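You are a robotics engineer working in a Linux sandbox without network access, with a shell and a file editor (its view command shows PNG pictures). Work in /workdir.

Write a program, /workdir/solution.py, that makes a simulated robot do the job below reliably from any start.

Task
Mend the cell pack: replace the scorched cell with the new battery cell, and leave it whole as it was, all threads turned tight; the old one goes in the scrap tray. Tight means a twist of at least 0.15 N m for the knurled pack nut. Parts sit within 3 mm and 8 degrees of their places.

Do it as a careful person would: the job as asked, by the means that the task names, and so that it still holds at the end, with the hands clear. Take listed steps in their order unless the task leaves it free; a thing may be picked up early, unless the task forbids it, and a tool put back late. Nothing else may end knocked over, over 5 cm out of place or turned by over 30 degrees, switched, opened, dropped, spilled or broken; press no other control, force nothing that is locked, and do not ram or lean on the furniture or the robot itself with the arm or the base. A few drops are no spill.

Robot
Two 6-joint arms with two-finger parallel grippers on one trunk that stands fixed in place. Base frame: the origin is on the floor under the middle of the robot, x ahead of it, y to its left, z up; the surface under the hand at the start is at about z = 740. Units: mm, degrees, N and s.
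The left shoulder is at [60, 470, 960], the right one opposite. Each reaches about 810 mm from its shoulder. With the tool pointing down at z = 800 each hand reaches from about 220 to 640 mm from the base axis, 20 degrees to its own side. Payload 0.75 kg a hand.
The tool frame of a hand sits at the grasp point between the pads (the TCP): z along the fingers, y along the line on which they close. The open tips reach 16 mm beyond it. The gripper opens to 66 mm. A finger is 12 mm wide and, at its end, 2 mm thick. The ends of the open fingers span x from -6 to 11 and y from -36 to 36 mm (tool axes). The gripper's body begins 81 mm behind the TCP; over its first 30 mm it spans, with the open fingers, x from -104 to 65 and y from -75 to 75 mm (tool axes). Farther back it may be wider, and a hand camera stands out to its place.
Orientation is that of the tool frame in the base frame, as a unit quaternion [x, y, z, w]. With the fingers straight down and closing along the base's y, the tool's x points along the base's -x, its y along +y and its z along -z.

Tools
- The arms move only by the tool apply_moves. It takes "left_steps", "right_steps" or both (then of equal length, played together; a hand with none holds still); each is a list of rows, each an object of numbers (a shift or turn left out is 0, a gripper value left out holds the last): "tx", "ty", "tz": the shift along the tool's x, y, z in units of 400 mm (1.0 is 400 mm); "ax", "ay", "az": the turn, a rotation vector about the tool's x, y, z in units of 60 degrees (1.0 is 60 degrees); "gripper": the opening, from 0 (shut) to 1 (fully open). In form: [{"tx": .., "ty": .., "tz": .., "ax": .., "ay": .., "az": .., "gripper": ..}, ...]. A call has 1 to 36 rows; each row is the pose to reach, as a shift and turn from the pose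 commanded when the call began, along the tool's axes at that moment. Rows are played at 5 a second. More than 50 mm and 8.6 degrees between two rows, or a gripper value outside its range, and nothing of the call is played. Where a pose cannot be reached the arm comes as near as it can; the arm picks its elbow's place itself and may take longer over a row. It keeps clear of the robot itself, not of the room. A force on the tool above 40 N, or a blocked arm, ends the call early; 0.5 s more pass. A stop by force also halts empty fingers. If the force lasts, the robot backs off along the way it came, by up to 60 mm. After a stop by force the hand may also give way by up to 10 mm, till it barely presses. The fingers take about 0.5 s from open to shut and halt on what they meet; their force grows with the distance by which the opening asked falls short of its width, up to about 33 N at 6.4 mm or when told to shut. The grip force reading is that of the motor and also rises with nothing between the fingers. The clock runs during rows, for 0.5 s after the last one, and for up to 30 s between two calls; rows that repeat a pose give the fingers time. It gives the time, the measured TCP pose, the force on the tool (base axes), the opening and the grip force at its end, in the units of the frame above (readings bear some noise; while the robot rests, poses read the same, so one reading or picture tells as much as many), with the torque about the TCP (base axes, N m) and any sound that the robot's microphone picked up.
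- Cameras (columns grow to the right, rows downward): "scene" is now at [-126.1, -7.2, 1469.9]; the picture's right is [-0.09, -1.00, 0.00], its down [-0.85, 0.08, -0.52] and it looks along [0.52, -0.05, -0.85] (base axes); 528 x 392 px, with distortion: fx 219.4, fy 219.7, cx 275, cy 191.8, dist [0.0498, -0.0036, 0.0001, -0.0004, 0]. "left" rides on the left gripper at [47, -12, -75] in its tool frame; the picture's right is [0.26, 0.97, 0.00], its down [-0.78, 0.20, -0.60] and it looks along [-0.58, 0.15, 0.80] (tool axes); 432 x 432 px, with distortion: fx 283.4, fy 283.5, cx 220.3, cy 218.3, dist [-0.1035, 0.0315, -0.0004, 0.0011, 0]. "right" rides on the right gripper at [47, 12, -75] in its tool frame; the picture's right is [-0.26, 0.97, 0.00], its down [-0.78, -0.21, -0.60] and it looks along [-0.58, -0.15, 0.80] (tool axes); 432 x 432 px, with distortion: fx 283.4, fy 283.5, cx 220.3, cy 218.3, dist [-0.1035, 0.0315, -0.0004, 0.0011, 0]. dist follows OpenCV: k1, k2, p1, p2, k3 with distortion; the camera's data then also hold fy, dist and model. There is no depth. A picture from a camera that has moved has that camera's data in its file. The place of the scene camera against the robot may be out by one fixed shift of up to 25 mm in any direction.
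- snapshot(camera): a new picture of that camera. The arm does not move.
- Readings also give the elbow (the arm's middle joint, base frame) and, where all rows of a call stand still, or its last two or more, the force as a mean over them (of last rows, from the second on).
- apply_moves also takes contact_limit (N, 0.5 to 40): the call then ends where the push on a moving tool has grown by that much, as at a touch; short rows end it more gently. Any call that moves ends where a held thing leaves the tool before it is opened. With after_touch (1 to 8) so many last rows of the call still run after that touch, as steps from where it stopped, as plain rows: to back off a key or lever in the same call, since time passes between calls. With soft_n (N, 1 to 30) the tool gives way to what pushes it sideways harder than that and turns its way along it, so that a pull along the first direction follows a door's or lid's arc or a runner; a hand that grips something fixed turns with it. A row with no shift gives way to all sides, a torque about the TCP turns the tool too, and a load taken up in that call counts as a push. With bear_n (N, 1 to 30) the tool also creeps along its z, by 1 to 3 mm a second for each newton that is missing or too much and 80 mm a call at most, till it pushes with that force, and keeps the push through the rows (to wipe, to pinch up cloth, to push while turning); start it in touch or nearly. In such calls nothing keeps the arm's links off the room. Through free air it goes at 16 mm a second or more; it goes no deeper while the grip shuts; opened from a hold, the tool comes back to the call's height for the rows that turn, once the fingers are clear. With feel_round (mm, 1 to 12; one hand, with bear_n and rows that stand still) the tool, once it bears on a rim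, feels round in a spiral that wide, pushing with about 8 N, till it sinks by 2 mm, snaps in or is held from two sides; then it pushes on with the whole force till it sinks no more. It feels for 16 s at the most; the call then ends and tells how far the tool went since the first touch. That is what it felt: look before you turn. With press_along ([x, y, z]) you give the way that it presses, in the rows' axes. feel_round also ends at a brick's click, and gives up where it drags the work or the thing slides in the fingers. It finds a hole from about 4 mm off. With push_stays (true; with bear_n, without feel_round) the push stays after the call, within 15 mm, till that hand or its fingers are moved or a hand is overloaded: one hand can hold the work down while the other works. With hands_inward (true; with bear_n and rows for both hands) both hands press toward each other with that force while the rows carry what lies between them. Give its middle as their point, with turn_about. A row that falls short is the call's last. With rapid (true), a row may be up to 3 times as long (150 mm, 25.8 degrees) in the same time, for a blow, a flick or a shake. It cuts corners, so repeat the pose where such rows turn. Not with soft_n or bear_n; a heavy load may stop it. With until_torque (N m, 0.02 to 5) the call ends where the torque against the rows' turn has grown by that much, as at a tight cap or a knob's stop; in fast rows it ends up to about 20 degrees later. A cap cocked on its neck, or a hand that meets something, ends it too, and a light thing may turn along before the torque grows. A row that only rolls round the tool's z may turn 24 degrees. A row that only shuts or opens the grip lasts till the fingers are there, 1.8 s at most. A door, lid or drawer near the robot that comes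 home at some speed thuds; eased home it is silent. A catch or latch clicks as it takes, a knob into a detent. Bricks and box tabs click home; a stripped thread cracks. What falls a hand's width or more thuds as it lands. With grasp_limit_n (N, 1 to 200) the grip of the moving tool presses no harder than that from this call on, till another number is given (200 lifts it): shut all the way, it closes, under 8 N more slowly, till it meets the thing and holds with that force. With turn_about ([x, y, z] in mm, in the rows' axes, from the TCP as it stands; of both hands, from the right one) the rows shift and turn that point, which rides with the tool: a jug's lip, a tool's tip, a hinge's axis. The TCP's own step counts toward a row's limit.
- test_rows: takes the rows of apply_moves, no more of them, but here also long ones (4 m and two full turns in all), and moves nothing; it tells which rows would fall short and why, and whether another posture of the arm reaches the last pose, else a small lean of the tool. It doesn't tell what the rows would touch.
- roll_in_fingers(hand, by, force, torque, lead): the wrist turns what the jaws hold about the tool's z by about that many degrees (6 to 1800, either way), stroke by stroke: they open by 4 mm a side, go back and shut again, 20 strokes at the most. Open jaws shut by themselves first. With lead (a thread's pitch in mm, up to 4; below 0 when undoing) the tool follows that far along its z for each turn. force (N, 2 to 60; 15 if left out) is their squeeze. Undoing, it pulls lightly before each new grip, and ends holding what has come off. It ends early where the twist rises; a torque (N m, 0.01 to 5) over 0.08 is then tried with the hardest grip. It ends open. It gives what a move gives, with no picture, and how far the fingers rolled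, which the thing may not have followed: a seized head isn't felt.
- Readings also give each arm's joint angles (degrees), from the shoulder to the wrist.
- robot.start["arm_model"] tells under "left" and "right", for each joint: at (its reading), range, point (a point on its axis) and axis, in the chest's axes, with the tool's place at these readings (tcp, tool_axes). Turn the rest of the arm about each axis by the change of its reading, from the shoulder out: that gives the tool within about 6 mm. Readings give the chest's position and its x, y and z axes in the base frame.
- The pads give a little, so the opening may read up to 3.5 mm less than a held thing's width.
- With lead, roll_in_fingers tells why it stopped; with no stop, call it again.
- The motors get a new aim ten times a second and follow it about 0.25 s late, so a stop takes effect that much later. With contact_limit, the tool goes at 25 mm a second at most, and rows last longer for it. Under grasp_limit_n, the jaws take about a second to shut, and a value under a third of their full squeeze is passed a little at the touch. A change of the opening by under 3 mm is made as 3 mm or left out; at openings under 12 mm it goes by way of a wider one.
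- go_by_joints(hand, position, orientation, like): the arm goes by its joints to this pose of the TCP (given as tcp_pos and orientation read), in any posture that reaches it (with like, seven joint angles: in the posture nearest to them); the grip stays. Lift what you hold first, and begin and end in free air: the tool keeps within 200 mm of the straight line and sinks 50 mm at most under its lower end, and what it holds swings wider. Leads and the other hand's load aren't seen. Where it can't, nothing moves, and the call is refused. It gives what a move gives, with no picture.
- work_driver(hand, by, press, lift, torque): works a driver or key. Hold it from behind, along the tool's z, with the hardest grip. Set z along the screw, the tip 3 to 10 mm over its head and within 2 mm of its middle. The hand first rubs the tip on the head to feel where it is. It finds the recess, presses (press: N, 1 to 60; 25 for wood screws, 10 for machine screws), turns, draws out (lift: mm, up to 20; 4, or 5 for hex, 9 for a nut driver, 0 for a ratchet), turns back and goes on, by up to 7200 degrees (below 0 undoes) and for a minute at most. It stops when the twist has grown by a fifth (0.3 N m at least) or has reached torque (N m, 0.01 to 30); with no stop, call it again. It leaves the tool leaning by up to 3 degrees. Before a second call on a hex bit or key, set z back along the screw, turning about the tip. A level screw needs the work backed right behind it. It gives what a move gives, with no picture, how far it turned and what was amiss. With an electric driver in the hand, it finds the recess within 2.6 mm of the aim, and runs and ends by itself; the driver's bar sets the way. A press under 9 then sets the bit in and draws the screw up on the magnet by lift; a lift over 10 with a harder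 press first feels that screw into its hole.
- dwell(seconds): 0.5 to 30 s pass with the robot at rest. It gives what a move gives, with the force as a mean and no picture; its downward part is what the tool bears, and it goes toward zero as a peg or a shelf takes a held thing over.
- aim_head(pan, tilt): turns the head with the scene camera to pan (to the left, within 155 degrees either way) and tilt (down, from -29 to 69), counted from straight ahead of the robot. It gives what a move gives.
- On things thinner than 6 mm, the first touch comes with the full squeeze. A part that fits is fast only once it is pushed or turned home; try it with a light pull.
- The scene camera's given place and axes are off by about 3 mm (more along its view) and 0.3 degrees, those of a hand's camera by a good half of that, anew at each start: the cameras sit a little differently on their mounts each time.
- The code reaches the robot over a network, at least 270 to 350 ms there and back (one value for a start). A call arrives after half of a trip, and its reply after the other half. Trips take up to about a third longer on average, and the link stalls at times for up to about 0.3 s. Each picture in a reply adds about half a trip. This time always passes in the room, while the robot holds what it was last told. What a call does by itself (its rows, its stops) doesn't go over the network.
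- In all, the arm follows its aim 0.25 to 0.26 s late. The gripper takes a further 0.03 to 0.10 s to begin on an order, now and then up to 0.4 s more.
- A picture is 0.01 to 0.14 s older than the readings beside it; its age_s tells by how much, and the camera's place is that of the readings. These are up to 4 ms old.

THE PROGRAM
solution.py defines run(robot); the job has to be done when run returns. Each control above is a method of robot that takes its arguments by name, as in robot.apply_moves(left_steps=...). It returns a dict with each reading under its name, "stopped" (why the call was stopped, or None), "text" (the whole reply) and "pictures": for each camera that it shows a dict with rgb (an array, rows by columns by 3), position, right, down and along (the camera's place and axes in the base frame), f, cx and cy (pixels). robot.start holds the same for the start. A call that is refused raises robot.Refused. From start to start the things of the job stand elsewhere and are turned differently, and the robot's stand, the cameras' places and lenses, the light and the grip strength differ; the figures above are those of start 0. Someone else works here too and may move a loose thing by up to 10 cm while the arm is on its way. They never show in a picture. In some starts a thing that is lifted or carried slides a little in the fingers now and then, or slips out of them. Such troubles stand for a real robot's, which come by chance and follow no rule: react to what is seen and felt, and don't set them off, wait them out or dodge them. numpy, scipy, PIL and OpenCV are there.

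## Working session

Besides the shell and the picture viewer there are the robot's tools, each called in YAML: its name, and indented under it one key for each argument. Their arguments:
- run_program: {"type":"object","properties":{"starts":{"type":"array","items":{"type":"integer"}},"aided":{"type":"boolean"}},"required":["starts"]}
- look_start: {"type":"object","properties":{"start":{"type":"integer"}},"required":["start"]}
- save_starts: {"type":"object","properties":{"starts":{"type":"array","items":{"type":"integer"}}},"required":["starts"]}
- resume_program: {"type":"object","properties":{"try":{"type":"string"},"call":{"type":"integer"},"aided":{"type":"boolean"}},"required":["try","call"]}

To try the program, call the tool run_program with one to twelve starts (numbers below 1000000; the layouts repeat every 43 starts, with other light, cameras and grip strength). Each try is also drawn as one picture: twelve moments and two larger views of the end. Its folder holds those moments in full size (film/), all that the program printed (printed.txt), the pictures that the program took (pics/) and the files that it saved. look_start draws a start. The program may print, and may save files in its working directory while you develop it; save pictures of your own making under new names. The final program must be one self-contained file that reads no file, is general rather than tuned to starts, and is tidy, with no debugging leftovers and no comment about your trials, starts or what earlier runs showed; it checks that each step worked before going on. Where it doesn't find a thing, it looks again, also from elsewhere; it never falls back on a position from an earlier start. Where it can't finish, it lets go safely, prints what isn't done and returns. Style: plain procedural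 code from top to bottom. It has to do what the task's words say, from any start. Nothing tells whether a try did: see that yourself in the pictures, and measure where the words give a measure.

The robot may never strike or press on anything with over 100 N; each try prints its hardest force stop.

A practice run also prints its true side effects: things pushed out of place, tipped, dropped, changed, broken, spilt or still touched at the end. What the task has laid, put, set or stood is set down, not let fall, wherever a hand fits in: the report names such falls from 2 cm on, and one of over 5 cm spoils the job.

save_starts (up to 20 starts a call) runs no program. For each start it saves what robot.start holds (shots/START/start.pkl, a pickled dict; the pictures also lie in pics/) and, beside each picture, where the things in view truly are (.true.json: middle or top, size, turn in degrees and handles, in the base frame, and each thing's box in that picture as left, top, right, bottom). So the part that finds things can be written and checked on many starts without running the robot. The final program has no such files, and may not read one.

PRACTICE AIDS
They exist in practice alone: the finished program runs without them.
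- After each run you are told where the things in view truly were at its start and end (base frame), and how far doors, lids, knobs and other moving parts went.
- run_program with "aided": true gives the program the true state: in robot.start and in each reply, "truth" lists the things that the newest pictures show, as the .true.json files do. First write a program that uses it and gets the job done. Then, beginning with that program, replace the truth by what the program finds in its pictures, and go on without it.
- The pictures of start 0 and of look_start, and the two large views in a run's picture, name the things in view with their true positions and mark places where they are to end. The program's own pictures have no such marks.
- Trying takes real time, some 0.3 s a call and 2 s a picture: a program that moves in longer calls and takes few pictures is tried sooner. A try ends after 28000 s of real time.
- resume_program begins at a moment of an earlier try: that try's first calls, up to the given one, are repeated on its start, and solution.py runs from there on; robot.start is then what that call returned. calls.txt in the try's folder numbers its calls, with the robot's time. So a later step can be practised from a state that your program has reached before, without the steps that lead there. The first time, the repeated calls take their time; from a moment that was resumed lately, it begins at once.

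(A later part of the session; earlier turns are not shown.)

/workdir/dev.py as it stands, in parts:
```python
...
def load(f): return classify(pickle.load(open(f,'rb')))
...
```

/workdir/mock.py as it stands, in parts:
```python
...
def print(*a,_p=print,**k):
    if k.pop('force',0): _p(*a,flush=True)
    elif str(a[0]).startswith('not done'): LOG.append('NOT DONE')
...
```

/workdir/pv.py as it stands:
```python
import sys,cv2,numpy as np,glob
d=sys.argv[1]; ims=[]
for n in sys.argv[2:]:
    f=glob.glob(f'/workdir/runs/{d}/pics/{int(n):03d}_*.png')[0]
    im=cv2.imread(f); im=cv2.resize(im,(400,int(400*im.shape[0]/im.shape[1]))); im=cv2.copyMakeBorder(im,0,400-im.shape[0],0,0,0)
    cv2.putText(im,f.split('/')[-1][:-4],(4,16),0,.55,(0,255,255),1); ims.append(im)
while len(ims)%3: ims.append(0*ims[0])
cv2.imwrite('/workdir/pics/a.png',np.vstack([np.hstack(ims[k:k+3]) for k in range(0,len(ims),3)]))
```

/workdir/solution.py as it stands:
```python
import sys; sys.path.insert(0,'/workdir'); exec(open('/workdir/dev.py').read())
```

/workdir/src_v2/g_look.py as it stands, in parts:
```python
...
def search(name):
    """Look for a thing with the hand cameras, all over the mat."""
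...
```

```bash
cd /workdir && python3 build.py && cp final.py solution.py && sed -n 205,590p solution.py
```

```text
lines 2031 False
unused {'run'}
unused in any_grasp {'_hand', '_held'}
    """Poses along a straight line, turning the way that the wrist's range allows."""
    first, last = (outward(hand, wrist_of(p)) + wrap(facing_of(p) - outward(hand, wrist_of(p))) for p in (start, end))
    spin = last - first if abs(last - first) < 345 else 0.0
    rest = turn_of(inv(turn(z=spin) @ start) @ end)
    return [frame((turn(z=spin * t) @ start @ turn(*rest * t))[:3, :3], start[:3, 3] * (1 - t) + end[:3, 3] * t)
            for t in fractions(max(norm(end[:3, 3] - start[:3, 3]) / step, (abs(spin) + norm(rest)) / 8))]


# ---------------------------------------------------------------- pictures

BACK, SHINY, FINGER, GREY, DARK, BURNT, ORANGE, GREEN, TEAL, BLACK, WHITE, YELLOW, RED, MAT = range(14)
HUES = {MAT: (136, 0.2), TEAL: (177, 0.35), GREEN: (217, 0.1), YELLOW: (268, 0.3), ORANGE: (309, 0.2), RED: (358, 0.35)}


def camera_pose(picture):
    axes = np.array([picture["right"], picture["down"], picture["along"]]).T
    return frame(Rotation.from_matrix(axes).as_matrix(), picture["position"])


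def project(picture, points):
    """Pixels of points given in the camera's frame."""
    points = np.asarray(points, float)
    depth = np.maximum(points[..., 2], 1e-3)
    x, y = points[..., 0] / depth, points[..., 1] / depth
    k1, k2, p1, p2, k3 = picture.get("dist", np.zeros(5))
    r = np.minimum(x * x + y * y, 4)
    gain = 1 + k1 * r + k2 * r ** 2 + k3 * r ** 3
    u = x * gain + 2 * p1 * x * y + p2 * (r + 2 * x * x)
    v = y * gain + p1 * (r + 2 * y * y) + 2 * p2 * x * y
    return np.stack([picture["f"] * u + picture["cx"], picture["fy"] * v + picture["cy"]], -1)


def rays(picture, pixels):
    """Directions through pixels in the camera's frame, scaled to unit depth."""
    matrix = np.array([[picture["f"], 0, picture["cx"]], [0, picture["fy"], picture["cy"]], [0, 0, 1]])
    flat = cv2.undistortPoints(np.asarray(pixels, float).reshape(-1, 1, 2), matrix,
                               np.asarray(picture.get("dist", np.zeros(5)), float))[:, 0]
    return np.c_[flat, np.ones(len(flat))]


def sample(image, pixels):
    """Interpolated values of a many-channel image at a 2-D array of pixels."""
    x, y = pixels[..., 0].astype(np.float32), pixels[..., 1].astype(np.float32)
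    return np.dstack([cv2.remap(image[..., k:k + 4], x, y, cv2.INTER_LINEAR, borderMode=cv2.BORDER_REPLICATE)
                      for k in range(0, image.shape[2], 4)])


def classify(picture):
    """Add to a picture how much each pixel looks like each material; the mat sets the white balance."""
    picture = dict(picture)
    picture.setdefault("fy", picture["f"])
    image = picture["image"] = picture["rgb"].astype(np.float32)
    level = np.log(cv2.GaussianBlur(image, (0, 0), 0.7) + 6)
    level[..., [0, 2]] -= level[..., 1:2]
    mat = (level[..., 2] - level[..., 0] > 0.3) & (level[..., 2] > 0.08) & (level[..., 1] > 3.8)
    level -= np.median(level[mat], 0) - [-0.33, 0, 0.32] if mat.sum() > 500 else [0, 4.7, 0]
    red, bright, blue = np.moveaxis(level, 2, 0)
    chroma, hue = np.hypot(red, blue), np.degrees(np.arctan2(blue, red))
    like = picture["like"] = np.zeros(image.shape[:2] + (MAT + 1,), np.float32)
    for material, (middle, least) in HUES.items():
        like[..., material] = ramp(chroma, least, least + 0.2) * ramp(abs(wrap(hue - middle)), 27, 15)
    like[..., MAT] *= ramp(bright, -1.0, -0.65)
    like[..., GREY] = np.maximum(ramp(chroma, 0.3, 0.12), ramp(bright, -0.8, -1.2) * ramp(blue, -0.25, -0.1))
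    like[..., BLACK] = like[..., GREY] * ramp(bright, -0.1, -0.5)
    like[..., WHITE] = ramp(chroma, 0.35, 0.15) * ramp(bright, -0.05, 0.25)
    like[..., DARK] = -3 * np.log(cv2.GaussianBlur(image.max(2), (0, 0), 0.7) + 6)
    like[..., BURNT] = 1 - like[..., [GREEN, TEAL, WHITE, YELLOW, RED, MAT]].max(2)
    return picture


# ---------------------------------------------------------------- solid models

def cylinder(radius, z0, z1, side, top=None, at=(0.0, 0.0), hole=0.0):
    """An upright cylinder or tube with sample points along its rims."""
    points, tangents = [], []
    for r, z in [(radius, z0), (radius, z1)] + [(hole, z1)] * (hole > 0):
        a = np.linspace(0, 2 * np.pi, max(10, int(4 * r)), endpoint=False)
        points.append(np.c_[at[0] + r * np.cos(a), at[1] + r * np.sin(a), np.full(len(a), z)])
        tangents.append(np.c_[-np.sin(a), np.cos(a), 0 * a])
    return dict(radius=radius, z0=z0, z1=z1, at=np.array(at, float), hole=hole, side=side,
                top=side if top is None else top, points=np.vstack(points), tangents=np.vstack(tangents))


def block(foot, head, material):
    """The convex solid between two polygons, with sample points along its edges."""
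    edges = [(face[k - 1], face[k]) for face in (foot, head) for k in range(len(face))]
    points, tangents = [], []
    for a, b in np.array(edges + list(zip(foot, head)), float):
        length = norm(b - a)
        steps = np.arange(2.0, length - 1.5, 1.75)[:, None]
        points.append(a + steps * (b - a) / length)
        tangents.append(0 * steps + (b - a) / length)
    planes = np.unique(ConvexHull(np.vstack([foot, head])).equations.round(6), axis=0)
    return dict(planes=planes, side=material, points=np.vstack(points), tangents=np.vstack(tangents))


def hexagon(z0, z1):
    corners = [32.1 * toward(a) for a in range(30, 390, 60)]
    return block([[*c, z0] for c in corners], [[*c, z1] for c in corners], ORANGE)


CELL_R, CELL_H = 9.2, 65.0
CUPS = [15.4 * toward(a) for a in (0, 120, 240)]    # in the base's frame
FLOOR_Z, RIM_Z, ROD_Z = 8.0, 26.0, 93.5             # heights over the base's foot
TOP_Z, NUT_Z = 67.0, 87.0                           # where the feet of top and nut sit
NUT_R, NUT_H = 12.9, 14.0
END_FOR_END = shift(z=CELL_H - 1.5) @ turn(x=180)

TITLES = {"pack": "the pack", "top": "the pack's top", "nut": "the nut", "old": "the scorched cell",
          "new": "the new cell", "tray": "the scrap tray"}
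# Where the pads take a thing: over its foot and aside of the tool's axis; the opening before, its width,
# and how far the hand can lean when it puts the thing down.
GRIPS = {"pack": dict(height=TOP_Z + 11, aside=2.5, opening=FULL_OPEN, width=55.5, lean=64),
         "top": dict(height=11, aside=2.5, opening=FULL_OPEN, width=55.5, lean=64),
         "nut": dict(height=10.5, aside=0.5, opening=38, width=2 * NUT_R, lean=52),
         "old": dict(height=55, aside=2.5, opening=33, width=2 * CELL_R, lean=78),
         "new": dict(height=55, aside=2.5, opening=33, width=2 * CELL_R, lean=78)}

BASE = [hexagon(1.0, FLOOR_Z + 0.5), cylinder(2.5, FLOOR_Z, ROD_Z, SHINY)]
BASE += [cylinder(12.3, FLOOR_Z, RIM_Z, ORANGE, at=c, hole=10.4) for c in CUPS]


def cell_model(side=TEAL, z=0.0, at=(0.0, 0.0)):
    return [cylinder(CELL_R, z, z + CELL_H - 1.5, side, TEAL, at=at),
            cylinder(7.2, z + CELL_H - 1.5, z + CELL_H - 1.4, GREY, at=at)]


def scorched_model(side=SHINY, top=GREY):
    """The scorched cell, whose sleeve has shrunk."""
    return [cylinder(8.55, 0, CELL_H - 3, side, top), cylinder(9.1, CELL_H - 3, CELL_H - 1.5, side, top)]


def top_model(z=0.0):
    chip = np.array([[15, -3.7, z + 14.7], [19, -3.7, z + 14.7], [19, 3.7, z + 14.7], [15, 3.7, z + 14.7]])
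    return ([hexagon(z + 6, z + 14), cylinder(24.85, z + 14, z + 14.7, GREEN),
             cylinder(9.1, z + 14.7, z + 20, ORANGE)]
            + [cylinder(12.3, z, z + 6, ORANGE, at=c) for c in CUPS]
            + [block(carry(turn(z=a), chip), carry(turn(z=a), chip + [0, 0, 1]), GREY) for a in (0, 120, 240)])


def nut_model(side=GREY, top=GREY):
    return [cylinder(NUT_R, 3, NUT_H, side, top)]


def model_of(name):
    """The solids of a thing. In the pack, the cells' mirroring sides and the nut only hide what is behind."""
    if name != "pack":
        return {"old": scorched_model, "new": cell_model, "top": top_model, "nut": nut_model}[name]()
    parts = {"old": [cylinder(CELL_R, FLOOR_Z, FLOOR_Z + CELL_H - 1.5, SHINY, GREY, at=CUPS[0])],
             "new": cell_model(SHINY, FLOOR_Z, CUPS[0]),
             "top": top_model(TOP_Z),
             "nut": [cylinder(NUT_R + 0.5, NUT_Z + 1, NUT_Z + NUT_H + 5, SHINY)]}
    solids = BASE + cell_model(SHINY, FLOOR_Z, CUPS[1]) + cell_model(SHINY, FLOOR_Z, CUPS[2])
    return solids + [solid for part in sorted(FITTED) for solid in parts[part]]


def guises(name):
    """The ways that a thing can look; the first two show its whole outline.

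    Dark metal mirrors the ground on any face that is seen at a slant.
    """
    if name not in ("old", "nut"):
        return [model_of(name)]
    model, own = (scorched_model, BURNT) if name == "old" else (nut_model, GREY)
    return [model(side, top) for side, top in ((own, own), (DARK, DARK), (BACK, GREY), (own, BACK))]


FINGER_TIP = np.array([[-1.4, 0, TIP], [8.1, 0, TIP], [8.1, 3.3, TIP], [-1.4, 3.3, TIP]])
FINGER_ROOT = np.array([[-17.9, 4.5, -30], [17.7, 4.5, -30], [17.7, 21.9, -30], [-17.9, 21.9, -30]])


def finger_model(width):
    gap = np.array([0, width / 2, 0])
    root = FINGER_TIP + 1.6 * (FINGER_ROOT - FINGER_TIP)
    return [block((FINGER_TIP + gap) * [1, s, 1], (root + gap) * [1, s, 1], FINGER) for s in (-1, 1)]


# ---------------------------------------------------------------- model fitting

def cross_circle(origin, directions, radius):
    a, b = (directions ** 2).sum(1), directions @ origin
    root = np.sqrt(b * b - a * (origin @ origin - radius ** 2))
    return (-b - root) / a, (-b + root) / a


def cast(things, directions):
    """Distance and material where rays from the camera meet things: (solids, pose) pairs."""
    nearest, material = np.full(len(directions), np.inf), np.full(len(directions), BACK)
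    for solids, pose in things:
        origin, ray = inv(pose)[:3, 3], directions @ pose[:3, :3]
        for s in solids:
            with np.errstate(all="ignore"):
                if "planes" in s:
                    rate = ray @ s["planes"][:, :3].T
                    t = -(s["planes"] @ np.r_[origin, 1]) / rate
                    enter, leave = np.where(rate < 0, t, -np.inf).max(1), np.where(rate > 0, t, np.inf).min(1)
                    face = np.full(len(ray), s["side"])
                else:
                    ends = np.sort((np.array([s["z0"], s["z1"]]) - origin[2]) / ray[:, 2:], axis=1)
                    enter, leave = cross_circle(origin[:2] - s["at"], ray[:, :2], s["radius"])
                    enter, leave = np.maximum(enter, ends[:, 0]), np.minimum(leave, ends[:, 1])
                    if s["hole"]:
                        near, far = cross_circle(origin[:2] - s["at"], ray[:, :2], s["hole"])
                        enter = np.where((enter > near) & (enter < far), far, enter)
                    face = np.where(enter == ends[:, 0], s["top"], s["side"])
                hit = (enter < leave) & (enter < nearest) & (enter > 0)
            nearest[hit], material[hit] = enter[hit], face[hit]
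    return nearest, material


def edge_points(solids, eye):
    """Points and tangents on the solids' edges and on their outlines as seen from eye."""
    points, tangents = [s["points"] for s in solids], [s["tangents"] for s in solids]
    for s in solids:
        if "radius" in s:
            away = eye[:2] - s["at"]
            spread = np.degrees(np.arccos(min(1, s["radius"] / max(norm(away), 1e-6))))
            heights = np.arange(s["z0"] + 0.75, s["z1"] - 0.5, 1.5)
            for side in (-1, 1):
                foot = s["at"] + s["radius"] * toward(heading(away) + side * spread)
                points.append(np.c_[np.tile(foot, (len(heights), 1)), heights])
                tangents.append(np.tile([0.0, 0.0, 1.0], (len(heights), 1)))
    return np.vstack(points), np.vstack(tangents)


def visible_edges(picture, solids, pose, others):
    """The edge points that part two materials in the picture, with pixels, normals and materials."""
    points, tangents = edge_points(solids, inv(pose)[:3, 3])
    seen, along = carry(pose, points), tangents @ pose[:3, :3].T
    distance = norm(seen, axis=1)
    across = unit(np.cross(seen, along))
    margin = (2.2 * distance / picture["f"])[:, None]
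    probes = np.vstack([seen + k * across for k in (-0.03, 0.03, -margin, margin)])
    depth, material = (a.reshape(4, -1) for a in cast([(solids, pose)] + list(others), unit(probes)))
    pixels = project(picture, seen)
    way = unit(project(picture, seen + 0.1 * along) - pixels)
    normals = np.c_[-way[:, 1], way[:, 0]]
    normals *= np.sign(((project(picture, seen + 0.1 * across) - pixels) * normals).sum(1))[:, None]
    low, high = material[:2].min(0), material[:2].max(0)
    keep = (abs(depth[:2].min(0) - distance) < 2.5) & (material[:2] == material[2:]).all(0)
    keep &= (low != high) & (high > FINGER) & (low != SHINY) & ~((low == FINGER) & (high <= BURNT)) & (seen[:, 2] > 10)
    keep &= (pixels > 3).all(1) & (pixels < np.array(picture["rgb"].shape[1::-1]) - 4).all(1)
    return points[keep], pixels[keep], normals[keep], material[0, keep], material[1, keep]


def find_edges(picture, pixels, normals, before, after, reach):
    """Seek each edge along its normal; give its offset in pixels and how clear it is."""
    steps = np.arange(-reach - 3, reach + 4)
    like = sample(picture["like"], pixels[:, None] + steps[None, :, None] * normals[:, None])
    rows = np.arange(len(pixels))
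    known = (before > FINGER).astype(int) + (after > FINGER)
    level = (like[rows, :, before] - like[rows, :, after]) / known[:, None]
    fall = (level[:, :-6] + level[:, 1:-5] + level[:, 2:-4] - level[:, 4:-2] - level[:, 5:-1] - level[:, 6:]) / 3
    steps = steps[3:-3]
    best = (np.minimum(fall, 1 + fall / 10) * (1 - 0.3 * (steps / reach) ** 2)).argmax(1)
    offset = steps[best].astype(float)
    fine = np.linspace(-2.25, 2.25, 10)
    for _ in range(2):
        colour = sample(picture["image"], pixels[:, None] + (offset[:, None] + fine)[..., None] * normals[:, None])
        change = (colour[:, 0] - colour[:, -1])[:, None]
        share = np.clip(((colour - colour[:, -1:]) * change).sum(-1) / ((change ** 2).sum(-1) + 1e-6), 0, 1)
        offset += np.clip(share.sum(1) / 2 - 2.5, -1, 1)
    return offset, ramp(fall[rows, best], 0.2, 0.5)


def fit(picture, solids, pose, others, spread, searches, axes):
    """Fit a model's pose in the camera's frame to the picture.

    spread is how far the pose may be off, in shifts and turns about axes in the model, and
    searches how many pixels far edges are sought, round by round. Gives the pose, the share
    of edge points that agree, and their number.
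    """
    start, change = pose @ axes, np.zeros(6)
    prior = 1 / np.square(np.array(spread, float))

    def moved(d):
        return start @ shift(*d[:3]) @ turn(*d[3:]) @ inv(axes)

    for reach in searches:
        points, pixels, normals, before, after = visible_edges(picture, solids, moved(change), others)
        if len(points) < 8:
            return pose, 0.0, 0
        offset, clear = find_edges(picture, pixels, normals, before, after, reach)
        found = pixels + offset[:, None] * normals
        for k in range(4):
            misses = np.array([((project(picture, carry(moved(change + d), points)) - found) * normals).sum(1)
                               for d in np.vstack([np.zeros(6), 0.01 * np.eye(6)])])
            miss, jacobian = misses[0], (misses[1:] - misses[0]).T / 0.01
            weight = clear / (1 + (miss * (2 + k) / reach) ** 2) * min(1, 9 / reach ** 2)
            change -= np.linalg.solve(jacobian.T @ (jacobian * weight[:, None]) + np.diag(prior),
                                      jacobian.T @ (miss * weight) + prior * change)
    good = (clear > 0.5) & (abs(miss) < 1)
    return moved(change), float(good.mean()), int(good.sum())


# ---------------------------------------------------------------- finding things

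def rim(x, y, z):
    return np.vstack([grid([-x, x], [-0.75 * y, 0, 0.75 * y], [z]), grid([-0.8 * x, 0, 0.8 * x], [-y, y], [z])])


def sheet(across, heights):
    """Points on the leaflet's face, which leans back from its foot."""
    points = grid(across, [0], heights)
    points[:, 1] = 0.5 * points[:, 2]
    return points


def toppled(lean, radius, middle):
    """The pose of a round thing that leans toward x, with its foot's rim on the ground."""
    return shift(z=toward(lean) @ [middle, radius]) @ turn(y=lean) @ shift(z=-middle)


# How a thing may rest when it has fallen.
FALLEN = {"lying new": toppled(90, CELL_R, CELL_H / 2), "lying old": toppled(90, CELL_R, CELL_H / 2),
          "leaning new": toppled(55, CELL_R, CELL_H / 2), "leaning old": toppled(55, CELL_R, CELL_H / 2),
          "tipped new": toppled(76, CELL_R, CELL_H / 2), "tipped old": toppled(76, CELL_R, CELL_H / 2),
          "propped new": toppled(25, CELL_R, CELL_H / 2), "lying nut": toppled(90, NUT_R, 8.5),
          "perched nut": shift(z=TOP_Z + 15), "flipped top": shift(z=20) @ turn(x=180)}


def fallen_cell_look(material, pose):
    along = np.linspace(0.1, 0.9, 7) * CELL_H
    beside = np.vstack([grid([0], [-CELL_R - 7, CELL_R + 7], along), grid([0], [-5, 0, 5], [-12, CELL_H + 12])])
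    return 0.6, [(1.0, material, carry(pose, grid([0], [-4, 4], along))), (-1.0, material, carry(pose, beside))]


# For each thing: the least score, and (weight, material, points) that tell it from its surroundings.
LOOKS = {
    "pack": (0.45, [(0.45, GREEN, ring(17, 82)), (0.35, ORANGE, ring(22, 8)), (0.2, MAT, ring(55, 0)),
                    (-0.6, GREEN, ring(38, 82)), (-0.3, WHITE, ring(45, 0))]),
    "open pack": (0.3, [(0.8, ORANGE, ring(25, 8, 12)), (0.2, MAT, ring(48, 0)), (-0.8, ORANGE, ring(42, 0)),
                        (-1.5, GREEN, ring(18, 15)), (-0.3, WHITE, ring(45, 0))]),
    "top": (0.5, [(0.55, GREEN, ring(17, 15, 11)), (0.2, ORANGE, ring(6, 20)), (0.25, MAT, ring(44, 7)),
                  (-0.6, GREEN, ring(32, 14))]),
    "nut": (0.72, [(0.55, GREY, ring(9, 13)), (0.45, MAT, ring(22, 7, 12))]),
    "new": (0.5, [(0.45, WHITE, ring(4.8, 64, 6)), (0.3, TEAL, grid([0], [0], [8, 18, 28, 38])),
                  (0.25, MAT, ring(17, 64)), (-0.3, WHITE, ring(15, 64)), (-0.3, WHITE, ring(20, 0))]),
    "old": (0.6, [(0.8, GREY, ring(6, 64)), (0.2, WHITE, ring(1.5, 64)), (-0.5, WHITE, ring(6, 64)),
                  (-1.0, GREY, ring(14, 64, 12))]),
    **{kind: fallen_cell_look(TEAL if "new" in kind else BURNT, pose)
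       for kind, pose in FALLEN.items() if kind.endswith(("new", "old"))},
    "lying nut": (0.8, [(0.5, GREY, grid([-3, 3], [-8, 0, 8], [NUT_R])), (0.5, MAT, ring(23, NUT_R, 12))]),
    "perched nut": (0.6, [(0.7, GREY, ring(9, 95)), (0.6, GREEN, ring(19, 82, 12)), (-0.7, GREY, ring(21, 88, 12))]),
    "flipped top": (0.6, [(0.4, ORANGE, ring(24, 14, 12)), (0.4, ORANGE, ring(12, 16)), (0.2, MAT, ring(44, 7))]),
    "tray": (0.5, [(0.4, RED, grid([-40, 0, 40], [-25, 25], [20])), (0.6, RED, rim(63, 48, 33)),
                   (-0.6, RED, rim(80, 65, 25))]),
    "leaflet": (0.4, [(0.4, WHITE, sheet(range(-195, 196, 65), [7, 16])), (0.1, WHITE, sheet([-200, 200], [40, 90])),
                      (0.3, MAT, grid(range(-195, 196, 65), [-12], [0])), (0.1, MAT, sheet([-228, 228], [20])),
                      (1.0, GREEN, sheet(range(-190, 191, 20), [60]))]),
}


def vote(picture, kind, places):
    """How much the picture looks like a thing standing at each place (x, y, heading)."""
    camera, score = inv(picture["pose"]), 0
    size = np.array(picture["rgb"].shape[1::-1])
    spin = np.exp(1j * np.radians(places[:, 2:]))
    for weight, material, points in LOOKS[kind][1]:
        flat = places[:, :1] + 1j * places[:, 1:2] + spin * (points[:, 0] + 1j * points[:, 1])
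        seen = carry(camera, np.dstack([flat.real, flat.imag, 0 * flat.real + points[:, 2] + TABLE_Z]))
        pixels = np.rint(project(picture, seen)).clip(-1, size).astype(int)
        inside = ((pixels >= 0) & (pixels < size)).all(-1)
        pixels[~inside] = 0
        score += weight * (picture["like"][pixels[..., 1], pixels[..., 0], material] * inside).mean(1)
    return score


def spots(picture, kind, middle=(450.0, 0.0), reach=(320, 600), count=3):
    """The likeliest poses of a thing on the table about a place, best first."""
    searches = {"tray": (12, range(0, 180, 15)), "leaflet": (14, range(-170, -9, 4)), "lying": (5, range(0, 180, 12)),
                "tipped": (6, range(0, 360, 18)), "leaning": (6, range(0, 360, 18)), "propped": (6, range(0, 360, 30))}
    step, turns = searches.get(kind.split()[0], (3, [0]))
    places = grid(*[np.arange(m - r, m + r + 1, step) for m, r in zip(middle, reach)], turns)
    score, poses = vote(picture, kind, places), []
    while len(poses) < count and score.max() > LOOKS[kind][0]:
        near = places[score.argmax()] + grid(*[np.linspace(-1, 1, 9)] * 3) * [step, step, np.ptp(turns[:2])]
        fine = vote(picture, kind, near)
        x, y, angle = near[fine > fine.max() - 0.02].mean(0)
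        poses.append(shift(x, y, TABLE_Z) @ turn(z=angle))
        score[norm(places[:, :2] - [x, y], axis=1) < 7 * step] = 0
    return poses


# ---------------------------------------------------------------- moving
```

```bash
cd /workdir && python3 - <<'EOF'
import re
s=open('solution.py').read()
print('triple blank',len(re.findall(r'\n\n\n\n',s)),'long',sum(len(l)>122 for l in s.split('\n')),'prints',[l.strip() for l in s.split('\n') if 'print(' in l])
print([l.strip() for l in s.split('\n') if re.search(r'truth|trial|debug|earlier run|start \d|TODO',l)])
EOF
md5sum solution.py final.py
```

```text
triple blank 0 long 0 prints ['print(f"the nut bears a twist of {screw_down(hand, first, last):.2f} N m")', 'print(trouble)', 'print("not done:", "; ".join(words for _, words in STEPS[done:]))', 'print("the pack is mended")']
[]
ab1e5da719a7e30bd96838c720b52a65  solution.py
ab1e5da719a7e30bd96838c720b52a65  final.py
```

run_program:
  starts: [40,41,42,86,87,88,89,90,91,92,93,94]

```text
start 40: the program ran to its end; ended at 843 s after 569 calls; force stops 0; side effects: none; picture: runs/053_start40/film.png
truly, at the start (base frame, mm): cell pack base middle [406.0, -54.0, 787.0], turned -31.0 degrees; battery cell middle [399.0, -41.0, 780.0], turned -31.0 degrees; battery cell middle [327.0, -65.0, 772.0], turned 171.0 degrees; cell pack top middle [406.0, -54.0, 817.0], turned -31.0 degrees; knurled pack nut middle [406.0, -54.0, 834.0], turned -31.0 degrees; scorched cell middle [398.0, -68.0, 780.0], turned -31.0 degrees; scrap top [394.0, -211.0, 744.0], turned -121.0 degrees; scrap tray middle [394.0, -211.0, 757.0], turned -121.0 degrees; leaflet middle [603.0, -91.0, 873.0], turned -91.0 degrees
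truly, at the end (base frame, mm): cell pack base middle [413.0, -57.0, 787.0], turned -29.0 degrees; battery cell middle [429.0, -57.0, 780.0], turned -32.0 degrees; battery cell middle [405.0, -44.0, 780.0], turned -30.0 degrees; battery cell middle [406.0, -71.0, 780.0], turned 50.0 degrees; cell pack top middle [413.0, -57.0, 817.0], turned -28.0 degrees; knurled pack nut middle [413.0, -57.0, 834.0], turned 161.0 degrees; scorched cell middle [392.0, -207.0, 776.0], turned -34.0 degrees; scrap top [394.0, -211.0, 744.0], turned -121.0 degrees; scrap tray middle [394.0, -211.0, 757.0], turned -121.0 degrees
the nut bears a twist of 0.27 N m
the pack is mended

start 41: the program ran to its end; ended at 1126 s after 775 calls; force stops 0; side effects: none; picture: runs/053_start41/film.png
truly, at the start (base frame, mm): cell pack base middle [470.0, -55.0, 787.0], turned -138.0 degrees; battery cell middle [465.0, -70.0, 780.0], turned -139.0 degrees; battery cell middle [452.0, 60.0, 772.0], turned -28.0 degrees; cell pack top middle [470.0, -55.0, 817.0], turned -138.0 degrees; knurled pack nut middle [470.0, -55.0, 834.0], turned -138.0 degrees; scorched cell middle [460.0, -43.0, 780.0], turned -139.0 degrees; scrap top [313.0, -186.0, 744.0], turned -83.0 degrees; scrap tray middle [313.0, -186.0, 757.0], turned -83.0 degrees; leaflet middle [698.0, -124.0, 873.0], turned -79.0 degrees
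truly, at the end (base frame, mm): cell pack base middle [483.0, -76.0, 787.0], turned -137.0 degrees; battery cell middle [478.0, -91.0, 780.0], turned -137.0 degrees; battery cell middle [498.0, -72.0, 780.0], turned -136.0 degrees; battery cell middle [472.0, -65.0, 780.0], turned -34.0 degrees; cell pack top middle [483.0, -76.0, 817.0], turned -136.0 degrees; knurled pack nut middle [483.0, -76.0, 834.0], turned -68.0 degrees; scorched cell middle [313.0, -183.0, 776.0], turned -131.0 degrees; scrap top [313.0, -186.0, 744.0], turned -83.0 degrees; scrap tray middle [313.0, -186.0, 757.0], turned -83.0 degrees
the nut bears a twist of 0.34 N m
the pack is mended

start 42: the program ran to its end; ended at 1100 s after 777 calls; force stops 0; side effects: none; picture: runs/053_start42/film.png
truly, at the start (base frame, mm): cell pack base middle [442.0, 65.0, 787.0], turned -80.0 degrees; battery cell middle [448.0, 80.0, 780.0], turned -80.0 degrees; battery cell middle [365.0, 34.0, 772.0], turned -37.0 degrees; cell pack top middle [442.0, 65.0, 817.0], turned -80.0 degrees; knurled pack nut middle [442.0, 65.0, 834.0], turned -80.0 degrees; scorched cell middle [427.0, 63.0, 780.0], turned -80.0 degrees; scrap top [371.0, -132.0, 744.0], turned -129.0 degrees; scrap tray middle [371.0, -132.0, 757.0], turned -129.0 degrees; leaflet middle [674.0, 108.0, 873.0], turned -80.0 degrees
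truly, at the end (base frame, mm): cell pack base middle [445.0, 71.0, 787.0], turned -82.0 degrees; battery cell middle [455.0, 59.0, 780.0], turned -81.0 degrees; battery cell middle [429.0, 68.0, 780.0], turned 52.0 degrees; cell pack top middle [445.0, 71.0, 817.0], turned -80.0 degrees; knurled pack nut middle [445.0, 71.0, 834.0], turned 147.0 degrees; scorched cell middle [366.0, -133.0, 776.0], turned -99.0 degrees; scrap top [371.0, -132.0, 744.0], turned -129.0 degrees; scrap tray middle [371.0, -132.0, 757.0], turned -129.0 degrees
the left arm was stopped on its way
the nut bears a twist of 0.33 N m
the pack is mended

start 86: the program ran to its end; ended at 1119 s after 741 calls; force stops 0; side effects: none; picture: runs/053_start86/film.png
truly, at the start (base frame, mm): cell pack base middle [262.0, 131.0, 787.0], turned -125.0 degrees; battery cell middle [261.0, 116.0, 780.0], turned -125.0 degrees; battery cell middle [450.0, 29.0, 772.0], turned 130.0 degrees; cell pack top middle [262.0, 131.0, 817.0], turned -125.0 degrees; knurled pack nut middle [262.0, 131.0, 834.0], turned -125.0 degrees; scorched cell middle [249.0, 140.0, 780.0], turned -125.0 degrees; scrap top [360.0, -128.0, 744.0], turned 106.0 degrees; scrap tray middle [360.0, -128.0, 757.0], turned 106.0 degrees; leaflet middle [640.0, -23.0, 873.0], turned -101.0 degrees
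truly, at the end (base frame, mm): cell pack base middle [257.0, 141.0, 787.0], turned -125.0 degrees; battery cell middle [256.0, 126.0, 780.0], turned -124.0 degrees; battery cell middle [244.0, 150.0, 780.0], turned -163.0 degrees; cell pack top middle [257.0, 141.0, 817.0], turned -124.0 degrees; knurled pack nut middle [257.0, 141.0, 834.0], turned -84.0 degrees; scorched cell middle [354.0, -108.0, 776.0], turned -141.0 degrees; scrap top [360.0, -128.0, 744.0], turned 106.0 degrees; scrap tray middle [360.0, -128.0, 757.0], turned 106.0 degrees
the nut bears a twist of 0.31 N m
the pack is mended

start 87: the program ran to its end; ended at 974 s after 647 calls; force stops 0; side effects: none; picture: runs/053_start87/film.png
truly, at the start (base frame, mm): cell pack base middle [332.0, -8.0, 787.0], turned -92.0 degrees; battery cell middle [340.0, 5.0, 780.0], turned -92.0 degrees; battery cell middle [338.0, 161.0, 772.0], turned -91.0 degrees; cell pack top middle [332.0, -8.0, 817.0], turned -92.0 degrees; knurled pack nut middle [332.0, -8.0, 834.0], turned -92.0 degrees; scorched cell middle [316.0, -8.0, 780.0], turned -92.0 degrees; scrap top [382.0, -201.0, 744.0], turned -50.0 degrees; scrap tray middle [382.0, -201.0, 757.0], turned -50.0 degrees; leaflet middle [626.0, -51.0, 873.0], turned -97.0 degrees
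truly, at the end (base frame, mm): cell pack base middle [335.0, -10.0, 787.0], turned -90.0 degrees; battery cell middle [342.0, 4.0, 780.0], turned -89.0 degrees; battery cell middle [319.0, -10.0, 780.0], turned 157.0 degrees; cell pack top middle [335.0, -9.0, 817.0], turned -89.0 degrees; knurled pack nut middle [335.0, -9.0, 834.0], turned 48.0 degrees; scorched cell middle [381.0, -198.0, 776.0], turned -81.0 degrees; scrap top [382.0, -201.0, 744.0], turned -50.0 degrees; scrap tray middle [382.0, -201.0, 757.0], turned -50.0 degrees
the nut bears a twist of 0.29 N m
the pack is mended

start 88: the program ran to its end; ended at 1032 s after 710 calls; force stops 0; side effects: none; picture: runs/053_start88/film.png
truly, at the start (base frame, mm): cell pack base middle [363.0, 88.0, 787.0], turned -26.0 degrees; battery cell middle [355.0, 101.0, 780.0], turned -26.0 degrees; battery cell middle [331.0, -66.0, 772.0], turned -6.0 degrees; cell pack top middle [363.0, 88.0, 817.0], turned -26.0 degrees; knurled pack nut middle [363.0, 88.0, 834.0], turned -26.0 degrees; scorched cell middle [357.0, 74.0, 780.0], turned -26.0 degrees; scrap top [263.0, -221.0, 744.0], turned -80.0 degrees; scrap tray middle [263.0, -221.0, 757.0], turned -80.0 degrees; leaflet middle [564.0, -88.0, 873.0], turned -93.0 degrees
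truly, at the end (base frame, mm): cell pack base middle [365.0, 92.0, 787.0], turned -22.0 degrees; battery cell middle [355.0, 104.0, 780.0], turned -23.0 degrees; battery cell middle [359.0, 77.0, 780.0], turned 74.0 degrees; cell pack top middle [365.0, 92.0, 817.0], turned -20.0 degrees; knurled pack nut middle [365.0, 92.0, 834.0], turned 26.0 degrees; scorched cell middle [270.0, -206.0, 776.0], turned 6.0 degrees; scrap top [263.0, -221.0, 744.0], turned -80.0 degrees; scrap tray middle [263.0, -221.0, 757.0], turned -80.0 degrees; leaflet middle [564.0, -88.0, 873.0], turned -93.0 degrees
the nut bears a twist of 0.29 N m
the pack is mended

start 89: the program ran to its end; ended at 1086 s after 744 calls; force stops 0; side effects: none; picture: runs/053_start89/film.png
truly, at the start (base frame, mm): cell pack base middle [327.0, 57.0, 787.0], turned -82.0 degrees; battery cell middle [337.0, 45.0, 780.0], turned -82.0 degrees; battery cell middle [333.0, 71.0, 780.0], turned -82.0 degrees; battery cell middle [218.0, 142.0, 772.0], turned -4.0 degrees; cell pack top middle [327.0, 57.0, 817.0], turned -82.0 degrees; knurled pack nut middle [327.0, 57.0, 834.0], turned -82.0 degrees; scorched cell middle [312.0, 55.0, 780.0], turned -82.0 degrees; scrap top [416.0, -92.0, 744.0], turned -69.0 degrees; scrap tray middle [416.0, -92.0, 757.0], turned -69.0 degrees; leaflet middle [661.0, -60.0, 873.0], turned -75.0 degrees
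truly, at the end (base frame, mm): cell pack base middle [347.0, 62.0, 787.0], turned -70.0 degrees; battery cell middle [332.0, 57.0, 780.0], turned 15.0 degrees; cell pack top middle [347.0, 63.0, 817.0], turned -68.0 degrees; knurled pack nut middle [347.0, 62.0, 834.0], turned 69.0 degrees; scorched cell middle [414.0, -75.0, 776.0], turned -57.0 degrees; scrap top [416.0, -92.0, 744.0], turned -69.0 degrees; scrap tray middle [416.0, -92.0, 757.0], turned -69.0 degrees
the nut bears a twist of 0.36 N m
the pack is mended

start 90: the program ran to its end; ended at 1024 s after 699 calls; force stops 0; side effects: none; picture: runs/053_start90/film.png
truly, at the start (base frame, mm): cell pack base middle [436.0, -21.0, 787.0], turned -35.0 degrees; battery cell middle [451.0, -23.0, 780.0], turned -35.0 degrees; battery cell middle [429.0, -7.0, 780.0], turned -35.0 degrees; battery cell middle [305.0, -110.0, 772.0], turned 118.0 degrees; cell pack top middle [436.0, -21.0, 817.0], turned -35.0 degrees; knurled pack nut middle [436.0, -21.0, 834.0], turned -35.0 degrees; scorched cell middle [427.0, -34.0, 780.0], turned -35.0 degrees; scrap top [408.0, -303.0, 744.0], turned -121.0 degrees; scrap tray middle [408.0, -303.0, 757.0], turned -121.0 degrees; leaflet middle [613.0, -27.0, 873.0], turned -91.0 degrees
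truly, at the end (base frame, mm): cell pack base middle [449.0, -42.0, 787.0], turned -34.0 degrees; battery cell middle [465.0, -43.0, 780.0], turned -32.0 degrees; battery cell middle [442.0, -28.0, 780.0], turned -31.0 degrees; battery cell middle [440.0, -55.0, 780.0], turned 108.0 degrees; cell pack top middle [449.0, -42.0, 817.0], turned -33.0 degrees; knurled pack nut middle [449.0, -42.0, 834.0], turned 146.0 degrees; scorched cell middle [407.0, -298.0, 776.0], turned -31.0 degrees; scrap top [408.0, -303.0, 744.0], turned -121.0 degrees; scrap tray middle [408.0, -303.0, 757.0], turned -121.0 degrees
the nut bears a twist of 0.37 N m
the pack is mended

start 91: the program ran to its end; ended at 943 s after 631 calls; force stops 0; side effects: none; picture: runs/053_start91/film.png
truly, at the start (base frame, mm): cell pack base middle [309.0, 252.0, 787.0], turned -72.0 degrees; battery cell middle [312.0, 267.0, 780.0], turned -72.0 degrees; battery cell middle [332.0, 346.0, 772.0], turned -15.0 degrees; cell pack top middle [309.0, 252.0, 817.0], turned -72.0 degrees; knurled pack nut middle [309.0, 252.0, 834.0], turned -72.0 degrees; scorched cell middle [294.0, 247.0, 780.0], turned -72.0 degrees; scrap top [284.0, 92.0, 744.0], turned -38.0 degrees; leaflet middle [424.0, 515.0, 873.0], turned -36.0 degrees; scrap tray middle [284.0, 92.0, 757.0], turned -38.0 degrees
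truly, at the end (base frame, mm): cell pack base middle [340.0, 230.0, 787.0], turned -54.0 degrees; battery cell middle [354.0, 224.0, 780.0], turned -54.0 degrees; battery cell middle [327.0, 221.0, 780.0], turned 5.0 degrees; cell pack top middle [340.0, 230.0, 817.0], turned -53.0 degrees; knurled pack nut middle [340.0, 230.0, 834.0], turned 30.0 degrees; scorched cell middle [285.0, 96.0, 776.0], turned -68.0 degrees; scrap top [284.0, 92.0, 744.0], turned -38.0 degrees; leaflet middle [424.0, 515.0, 873.0], turned -36.0 degrees; scrap tray middle [284.0, 92.0, 757.0], turned -38.0 degrees
the nut bears a twist of 0.29 N m
the pack is mended

start 92: the program ran to its end; ended at 906 s after 594 calls; force stops 0; side effects: none; picture: runs/053_start92/film.png
truly, at the start (base frame, mm): cell pack base middle [328.0, 24.0, 787.0], turned -79.0 degrees; battery cell middle [338.0, 12.0, 780.0], turned -79.0 degrees; battery cell middle [333.0, 39.0, 780.0], turned -79.0 degrees; battery cell middle [439.0, -45.0, 772.0], turned -79.0 degrees; cell pack top middle [328.0, 24.0, 817.0], turned -79.0 degrees; knurled pack nut middle [328.0, 24.0, 834.0], turned -79.0 degrees; scorched cell middle [313.0, 21.0, 780.0], turned -79.0 degrees; scrap top [296.0, -158.0, 744.0], turned -47.0 degrees; scrap tray middle [296.0, -158.0, 757.0], turned -47.0 degrees; leaflet middle [577.0, -45.0, 873.0], turned -94.0 degrees
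truly, at the end (base frame, mm): cell pack base middle [333.0, 19.0, 787.0], turned -78.0 degrees; battery cell middle [343.0, 8.0, 780.0], turned -80.0 degrees; battery cell middle [337.0, 34.0, 780.0], turned -76.0 degrees; battery cell middle [318.0, 16.0, 780.0], turned -156.0 degrees; cell pack top middle [333.0, 20.0, 817.0], turned -76.0 degrees; knurled pack nut middle [333.0, 19.0, 834.0], turned 59.0 degrees; scorched cell middle [294.0, -149.0, 776.0], turned -75.0 degrees; scrap top [296.0, -158.0, 744.0], turned -47.0 degrees; scrap tray middle [296.0, -158.0, 757.0], turned -47.0 degrees
the nut bears a twist of 0.33 N m
the pack is mended

start 93: the program ran to its end; ended at 981 s after 653 calls; force stops 0; side effects: none; picture: runs/053_start93/film.png
truly, at the start (base frame, mm): cell pack base middle [357.0, 40.0, 787.0], turned -95.0 degrees; battery cell middle [364.0, 26.0, 780.0], turned -95.0 degrees; battery cell middle [366.0, 53.0, 780.0], turned -95.0 degrees; battery cell middle [447.0, 211.0, 772.0], turned -14.0 degrees; cell pack top middle [357.0, 40.0, 817.0], turned -95.0 degrees; knurled pack nut middle [357.0, 40.0, 834.0], turned -95.0 degrees; scorched cell middle [342.0, 41.0, 780.0], turned -95.0 degrees; scrap top [372.0, -216.0, 744.0], turned -90.0 degrees; scrap tray middle [372.0, -216.0, 757.0], turned -90.0 degrees; leaflet middle [617.0, -57.0, 873.0], turned -98.0 degrees
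truly, at the end (base frame, mm): cell pack base middle [357.0, 49.0, 787.0], turned -95.0 degrees; battery cell middle [366.0, 62.0, 780.0], turned -93.0 degrees; battery cell middle [342.0, 50.0, 780.0], turned 6.0 degrees; cell pack top middle [357.0, 49.0, 817.0], turned -93.0 degrees; knurled pack nut middle [357.0, 49.0, 834.0], turned 53.0 degrees; scorched cell middle [375.0, -216.0, 776.0], turned -120.0 degrees; scrap top [372.0, -216.0, 744.0], turned -90.0 degrees; scrap tray middle [372.0, -216.0, 757.0], turned -90.0 degrees
the nut bears a twist of 0.30 N m
the pack is mended

start 94: the program ran to its end; ended at 1066 s after 736 calls; force stops 0; side effects: none; picture: runs/053_start94/film.png
truly, at the start (base frame, mm): cell pack base middle [381.0, 106.0, 787.0], turned -77.0 degrees; battery cell middle [392.0, 95.0, 780.0], turned -77.0 degrees; battery cell middle [386.0, 121.0, 780.0], turned -77.0 degrees; battery cell middle [200.0, 62.0, 772.0], turned 28.0 degrees; cell pack top middle [381.0, 106.0, 817.0], turned -77.0 degrees; knurled pack nut middle [381.0, 106.0, 834.0], turned -77.0 degrees; scorched cell middle [366.0, 103.0, 780.0], turned -77.0 degrees; scrap top [362.0, -93.0, 744.0], turned 124.0 degrees; scrap tray middle [362.0, -93.0, 757.0], turned 124.0 degrees; leaflet middle [633.0, -36.0, 873.0], turned -86.0 degrees
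truly, at the end (base frame, mm): cell pack base middle [399.0, 120.0, 787.0], turned -75.0 degrees; battery cell middle [410.0, 110.0, 780.0], turned -76.0 degrees; battery cell middle [403.0, 135.0, 780.0], turned -78.0 degrees; battery cell middle [384.0, 116.0, 780.0], turned 130.0 degrees; cell pack top middle [399.0, 120.0, 817.0], turned -73.0 degrees; knurled pack nut middle [399.0, 120.0, 834.0], turned 63.0 degrees; scorched cell middle [354.0, -86.0, 776.0], turned -166.0 degrees; scrap top [362.0, -93.0, 744.0], turned 124.0 degrees; scrap tray middle [362.0, -93.0, 757.0], turned 124.0 degrees
the nut bears a twist of 0.38 N m
the pack is mended
```

View /workdir/runs/053_start42/film.png

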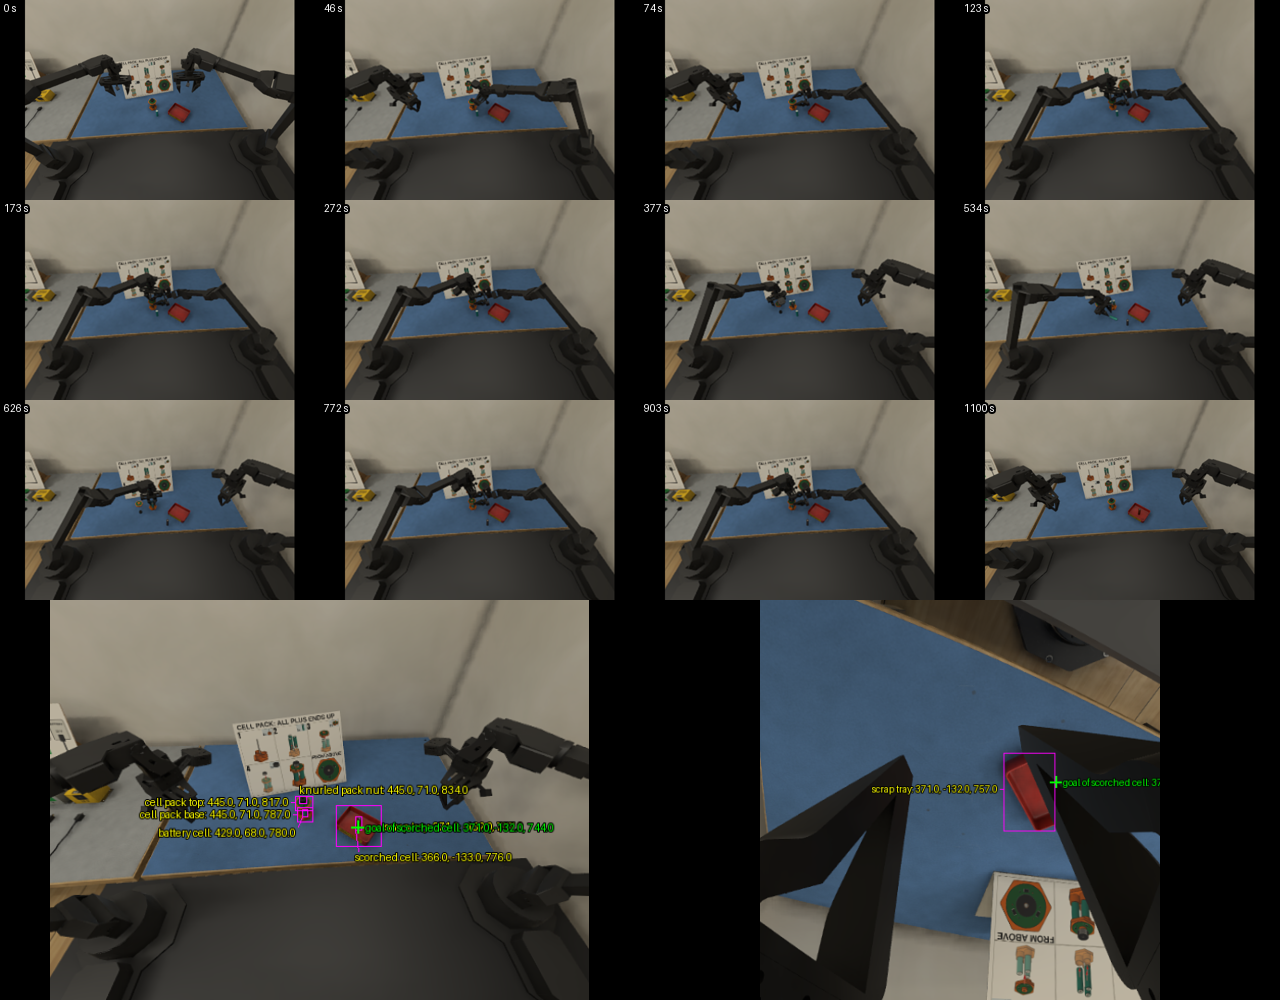

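```bash
cd /workdir; ls runs/053_start42/pics | grep png | sed 's/.png//; s/left/L/; s/right/R/; s/scene/SCENE/' | tr '\n' ' '; echo; ls runs/053_start42/film
```

```text
000_L 000_R 000_SCENE 003_SCENE 005_L 009_L 013_L 015_L 021_R 024_R 029_R 033_R 035_R 039_SCENE 040_SCENE 046_R 068_L 078_L 085_L 102_L 112_L 118_L 129_L 135_L 143_L 151_L 159_L 164_L 171_L 179_L 187_L 197_L 205_L 222_L 237_L 254_L 269_L 289_L 305_L 308_L 311_L 334_L 351_L 354_L 357_L 378_L 395_L 399_SCENE 402_L 405_L 408_L 412_L 437_L 454_L 457_L 474_L 476_L 505_L 508_L 529_L 531_L 566_L 573_R 590_L 610_L 627_L 641_L 649_L 654_L 662_L 667_L 679_L 684_L 690_L 695_L 701_L 707_L 712_L 721_L 727_L 733_L 738_L 744_L 749_L 761_L 790_R 793_R 812_R 827_R 
00_0s.png
01_46s.png
02_74s.png
03_123s.png
04_173s.png
05_272s.png
06_377s.png
07_534s.png
08_626s.png
09_772s.png
10_903s.png
11_1100s.png
```

```bash
cd /workdir && python3 pv.py 053_start42 351 354 357 378 395 408 412 437 454 457 474 505 && python3 - <<'EOF'
import json,glob
for n in (351,354,357,378,395,408,412,437,454,457,474):
    f=[g for g in glob.glob(f'/workdir/runs/053_start42/pics/{n}_*.json') if 'true' not in g][0]; d=json.load(open(f)); print(n,d.get('time_s'),[round(v) for v in d['position']],[round(v,2) for v in d['along']])
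EOF
```

```text
351 None [237, -52, 908] [0.59, 0.14, -0.79]
354 None [322, 7, 925] [0.54, 0.28, -0.8]
357 None [325, -21, 890] [0.36, 0.48, -0.8]
378 None [341, 81, 858] [-0.17, -0.58, -0.8]
395 None [341, 82, 876] [-0.17, -0.57, -0.8]
408 None [345, 245, 941] [0.12, -0.58, -0.81]
412 None [361, 78, 889] [0.04, 0.31, -0.95]
437 None [314, 211, 800] [-0.38, -0.89, 0.25]
454 None [237, 170, 943] [0.42, -0.42, -0.81]
457 None [248, 155, 926] [0.4, -0.44, -0.8]
474 None [339, 42, 923] [0.55, 0.21, -0.81]
```

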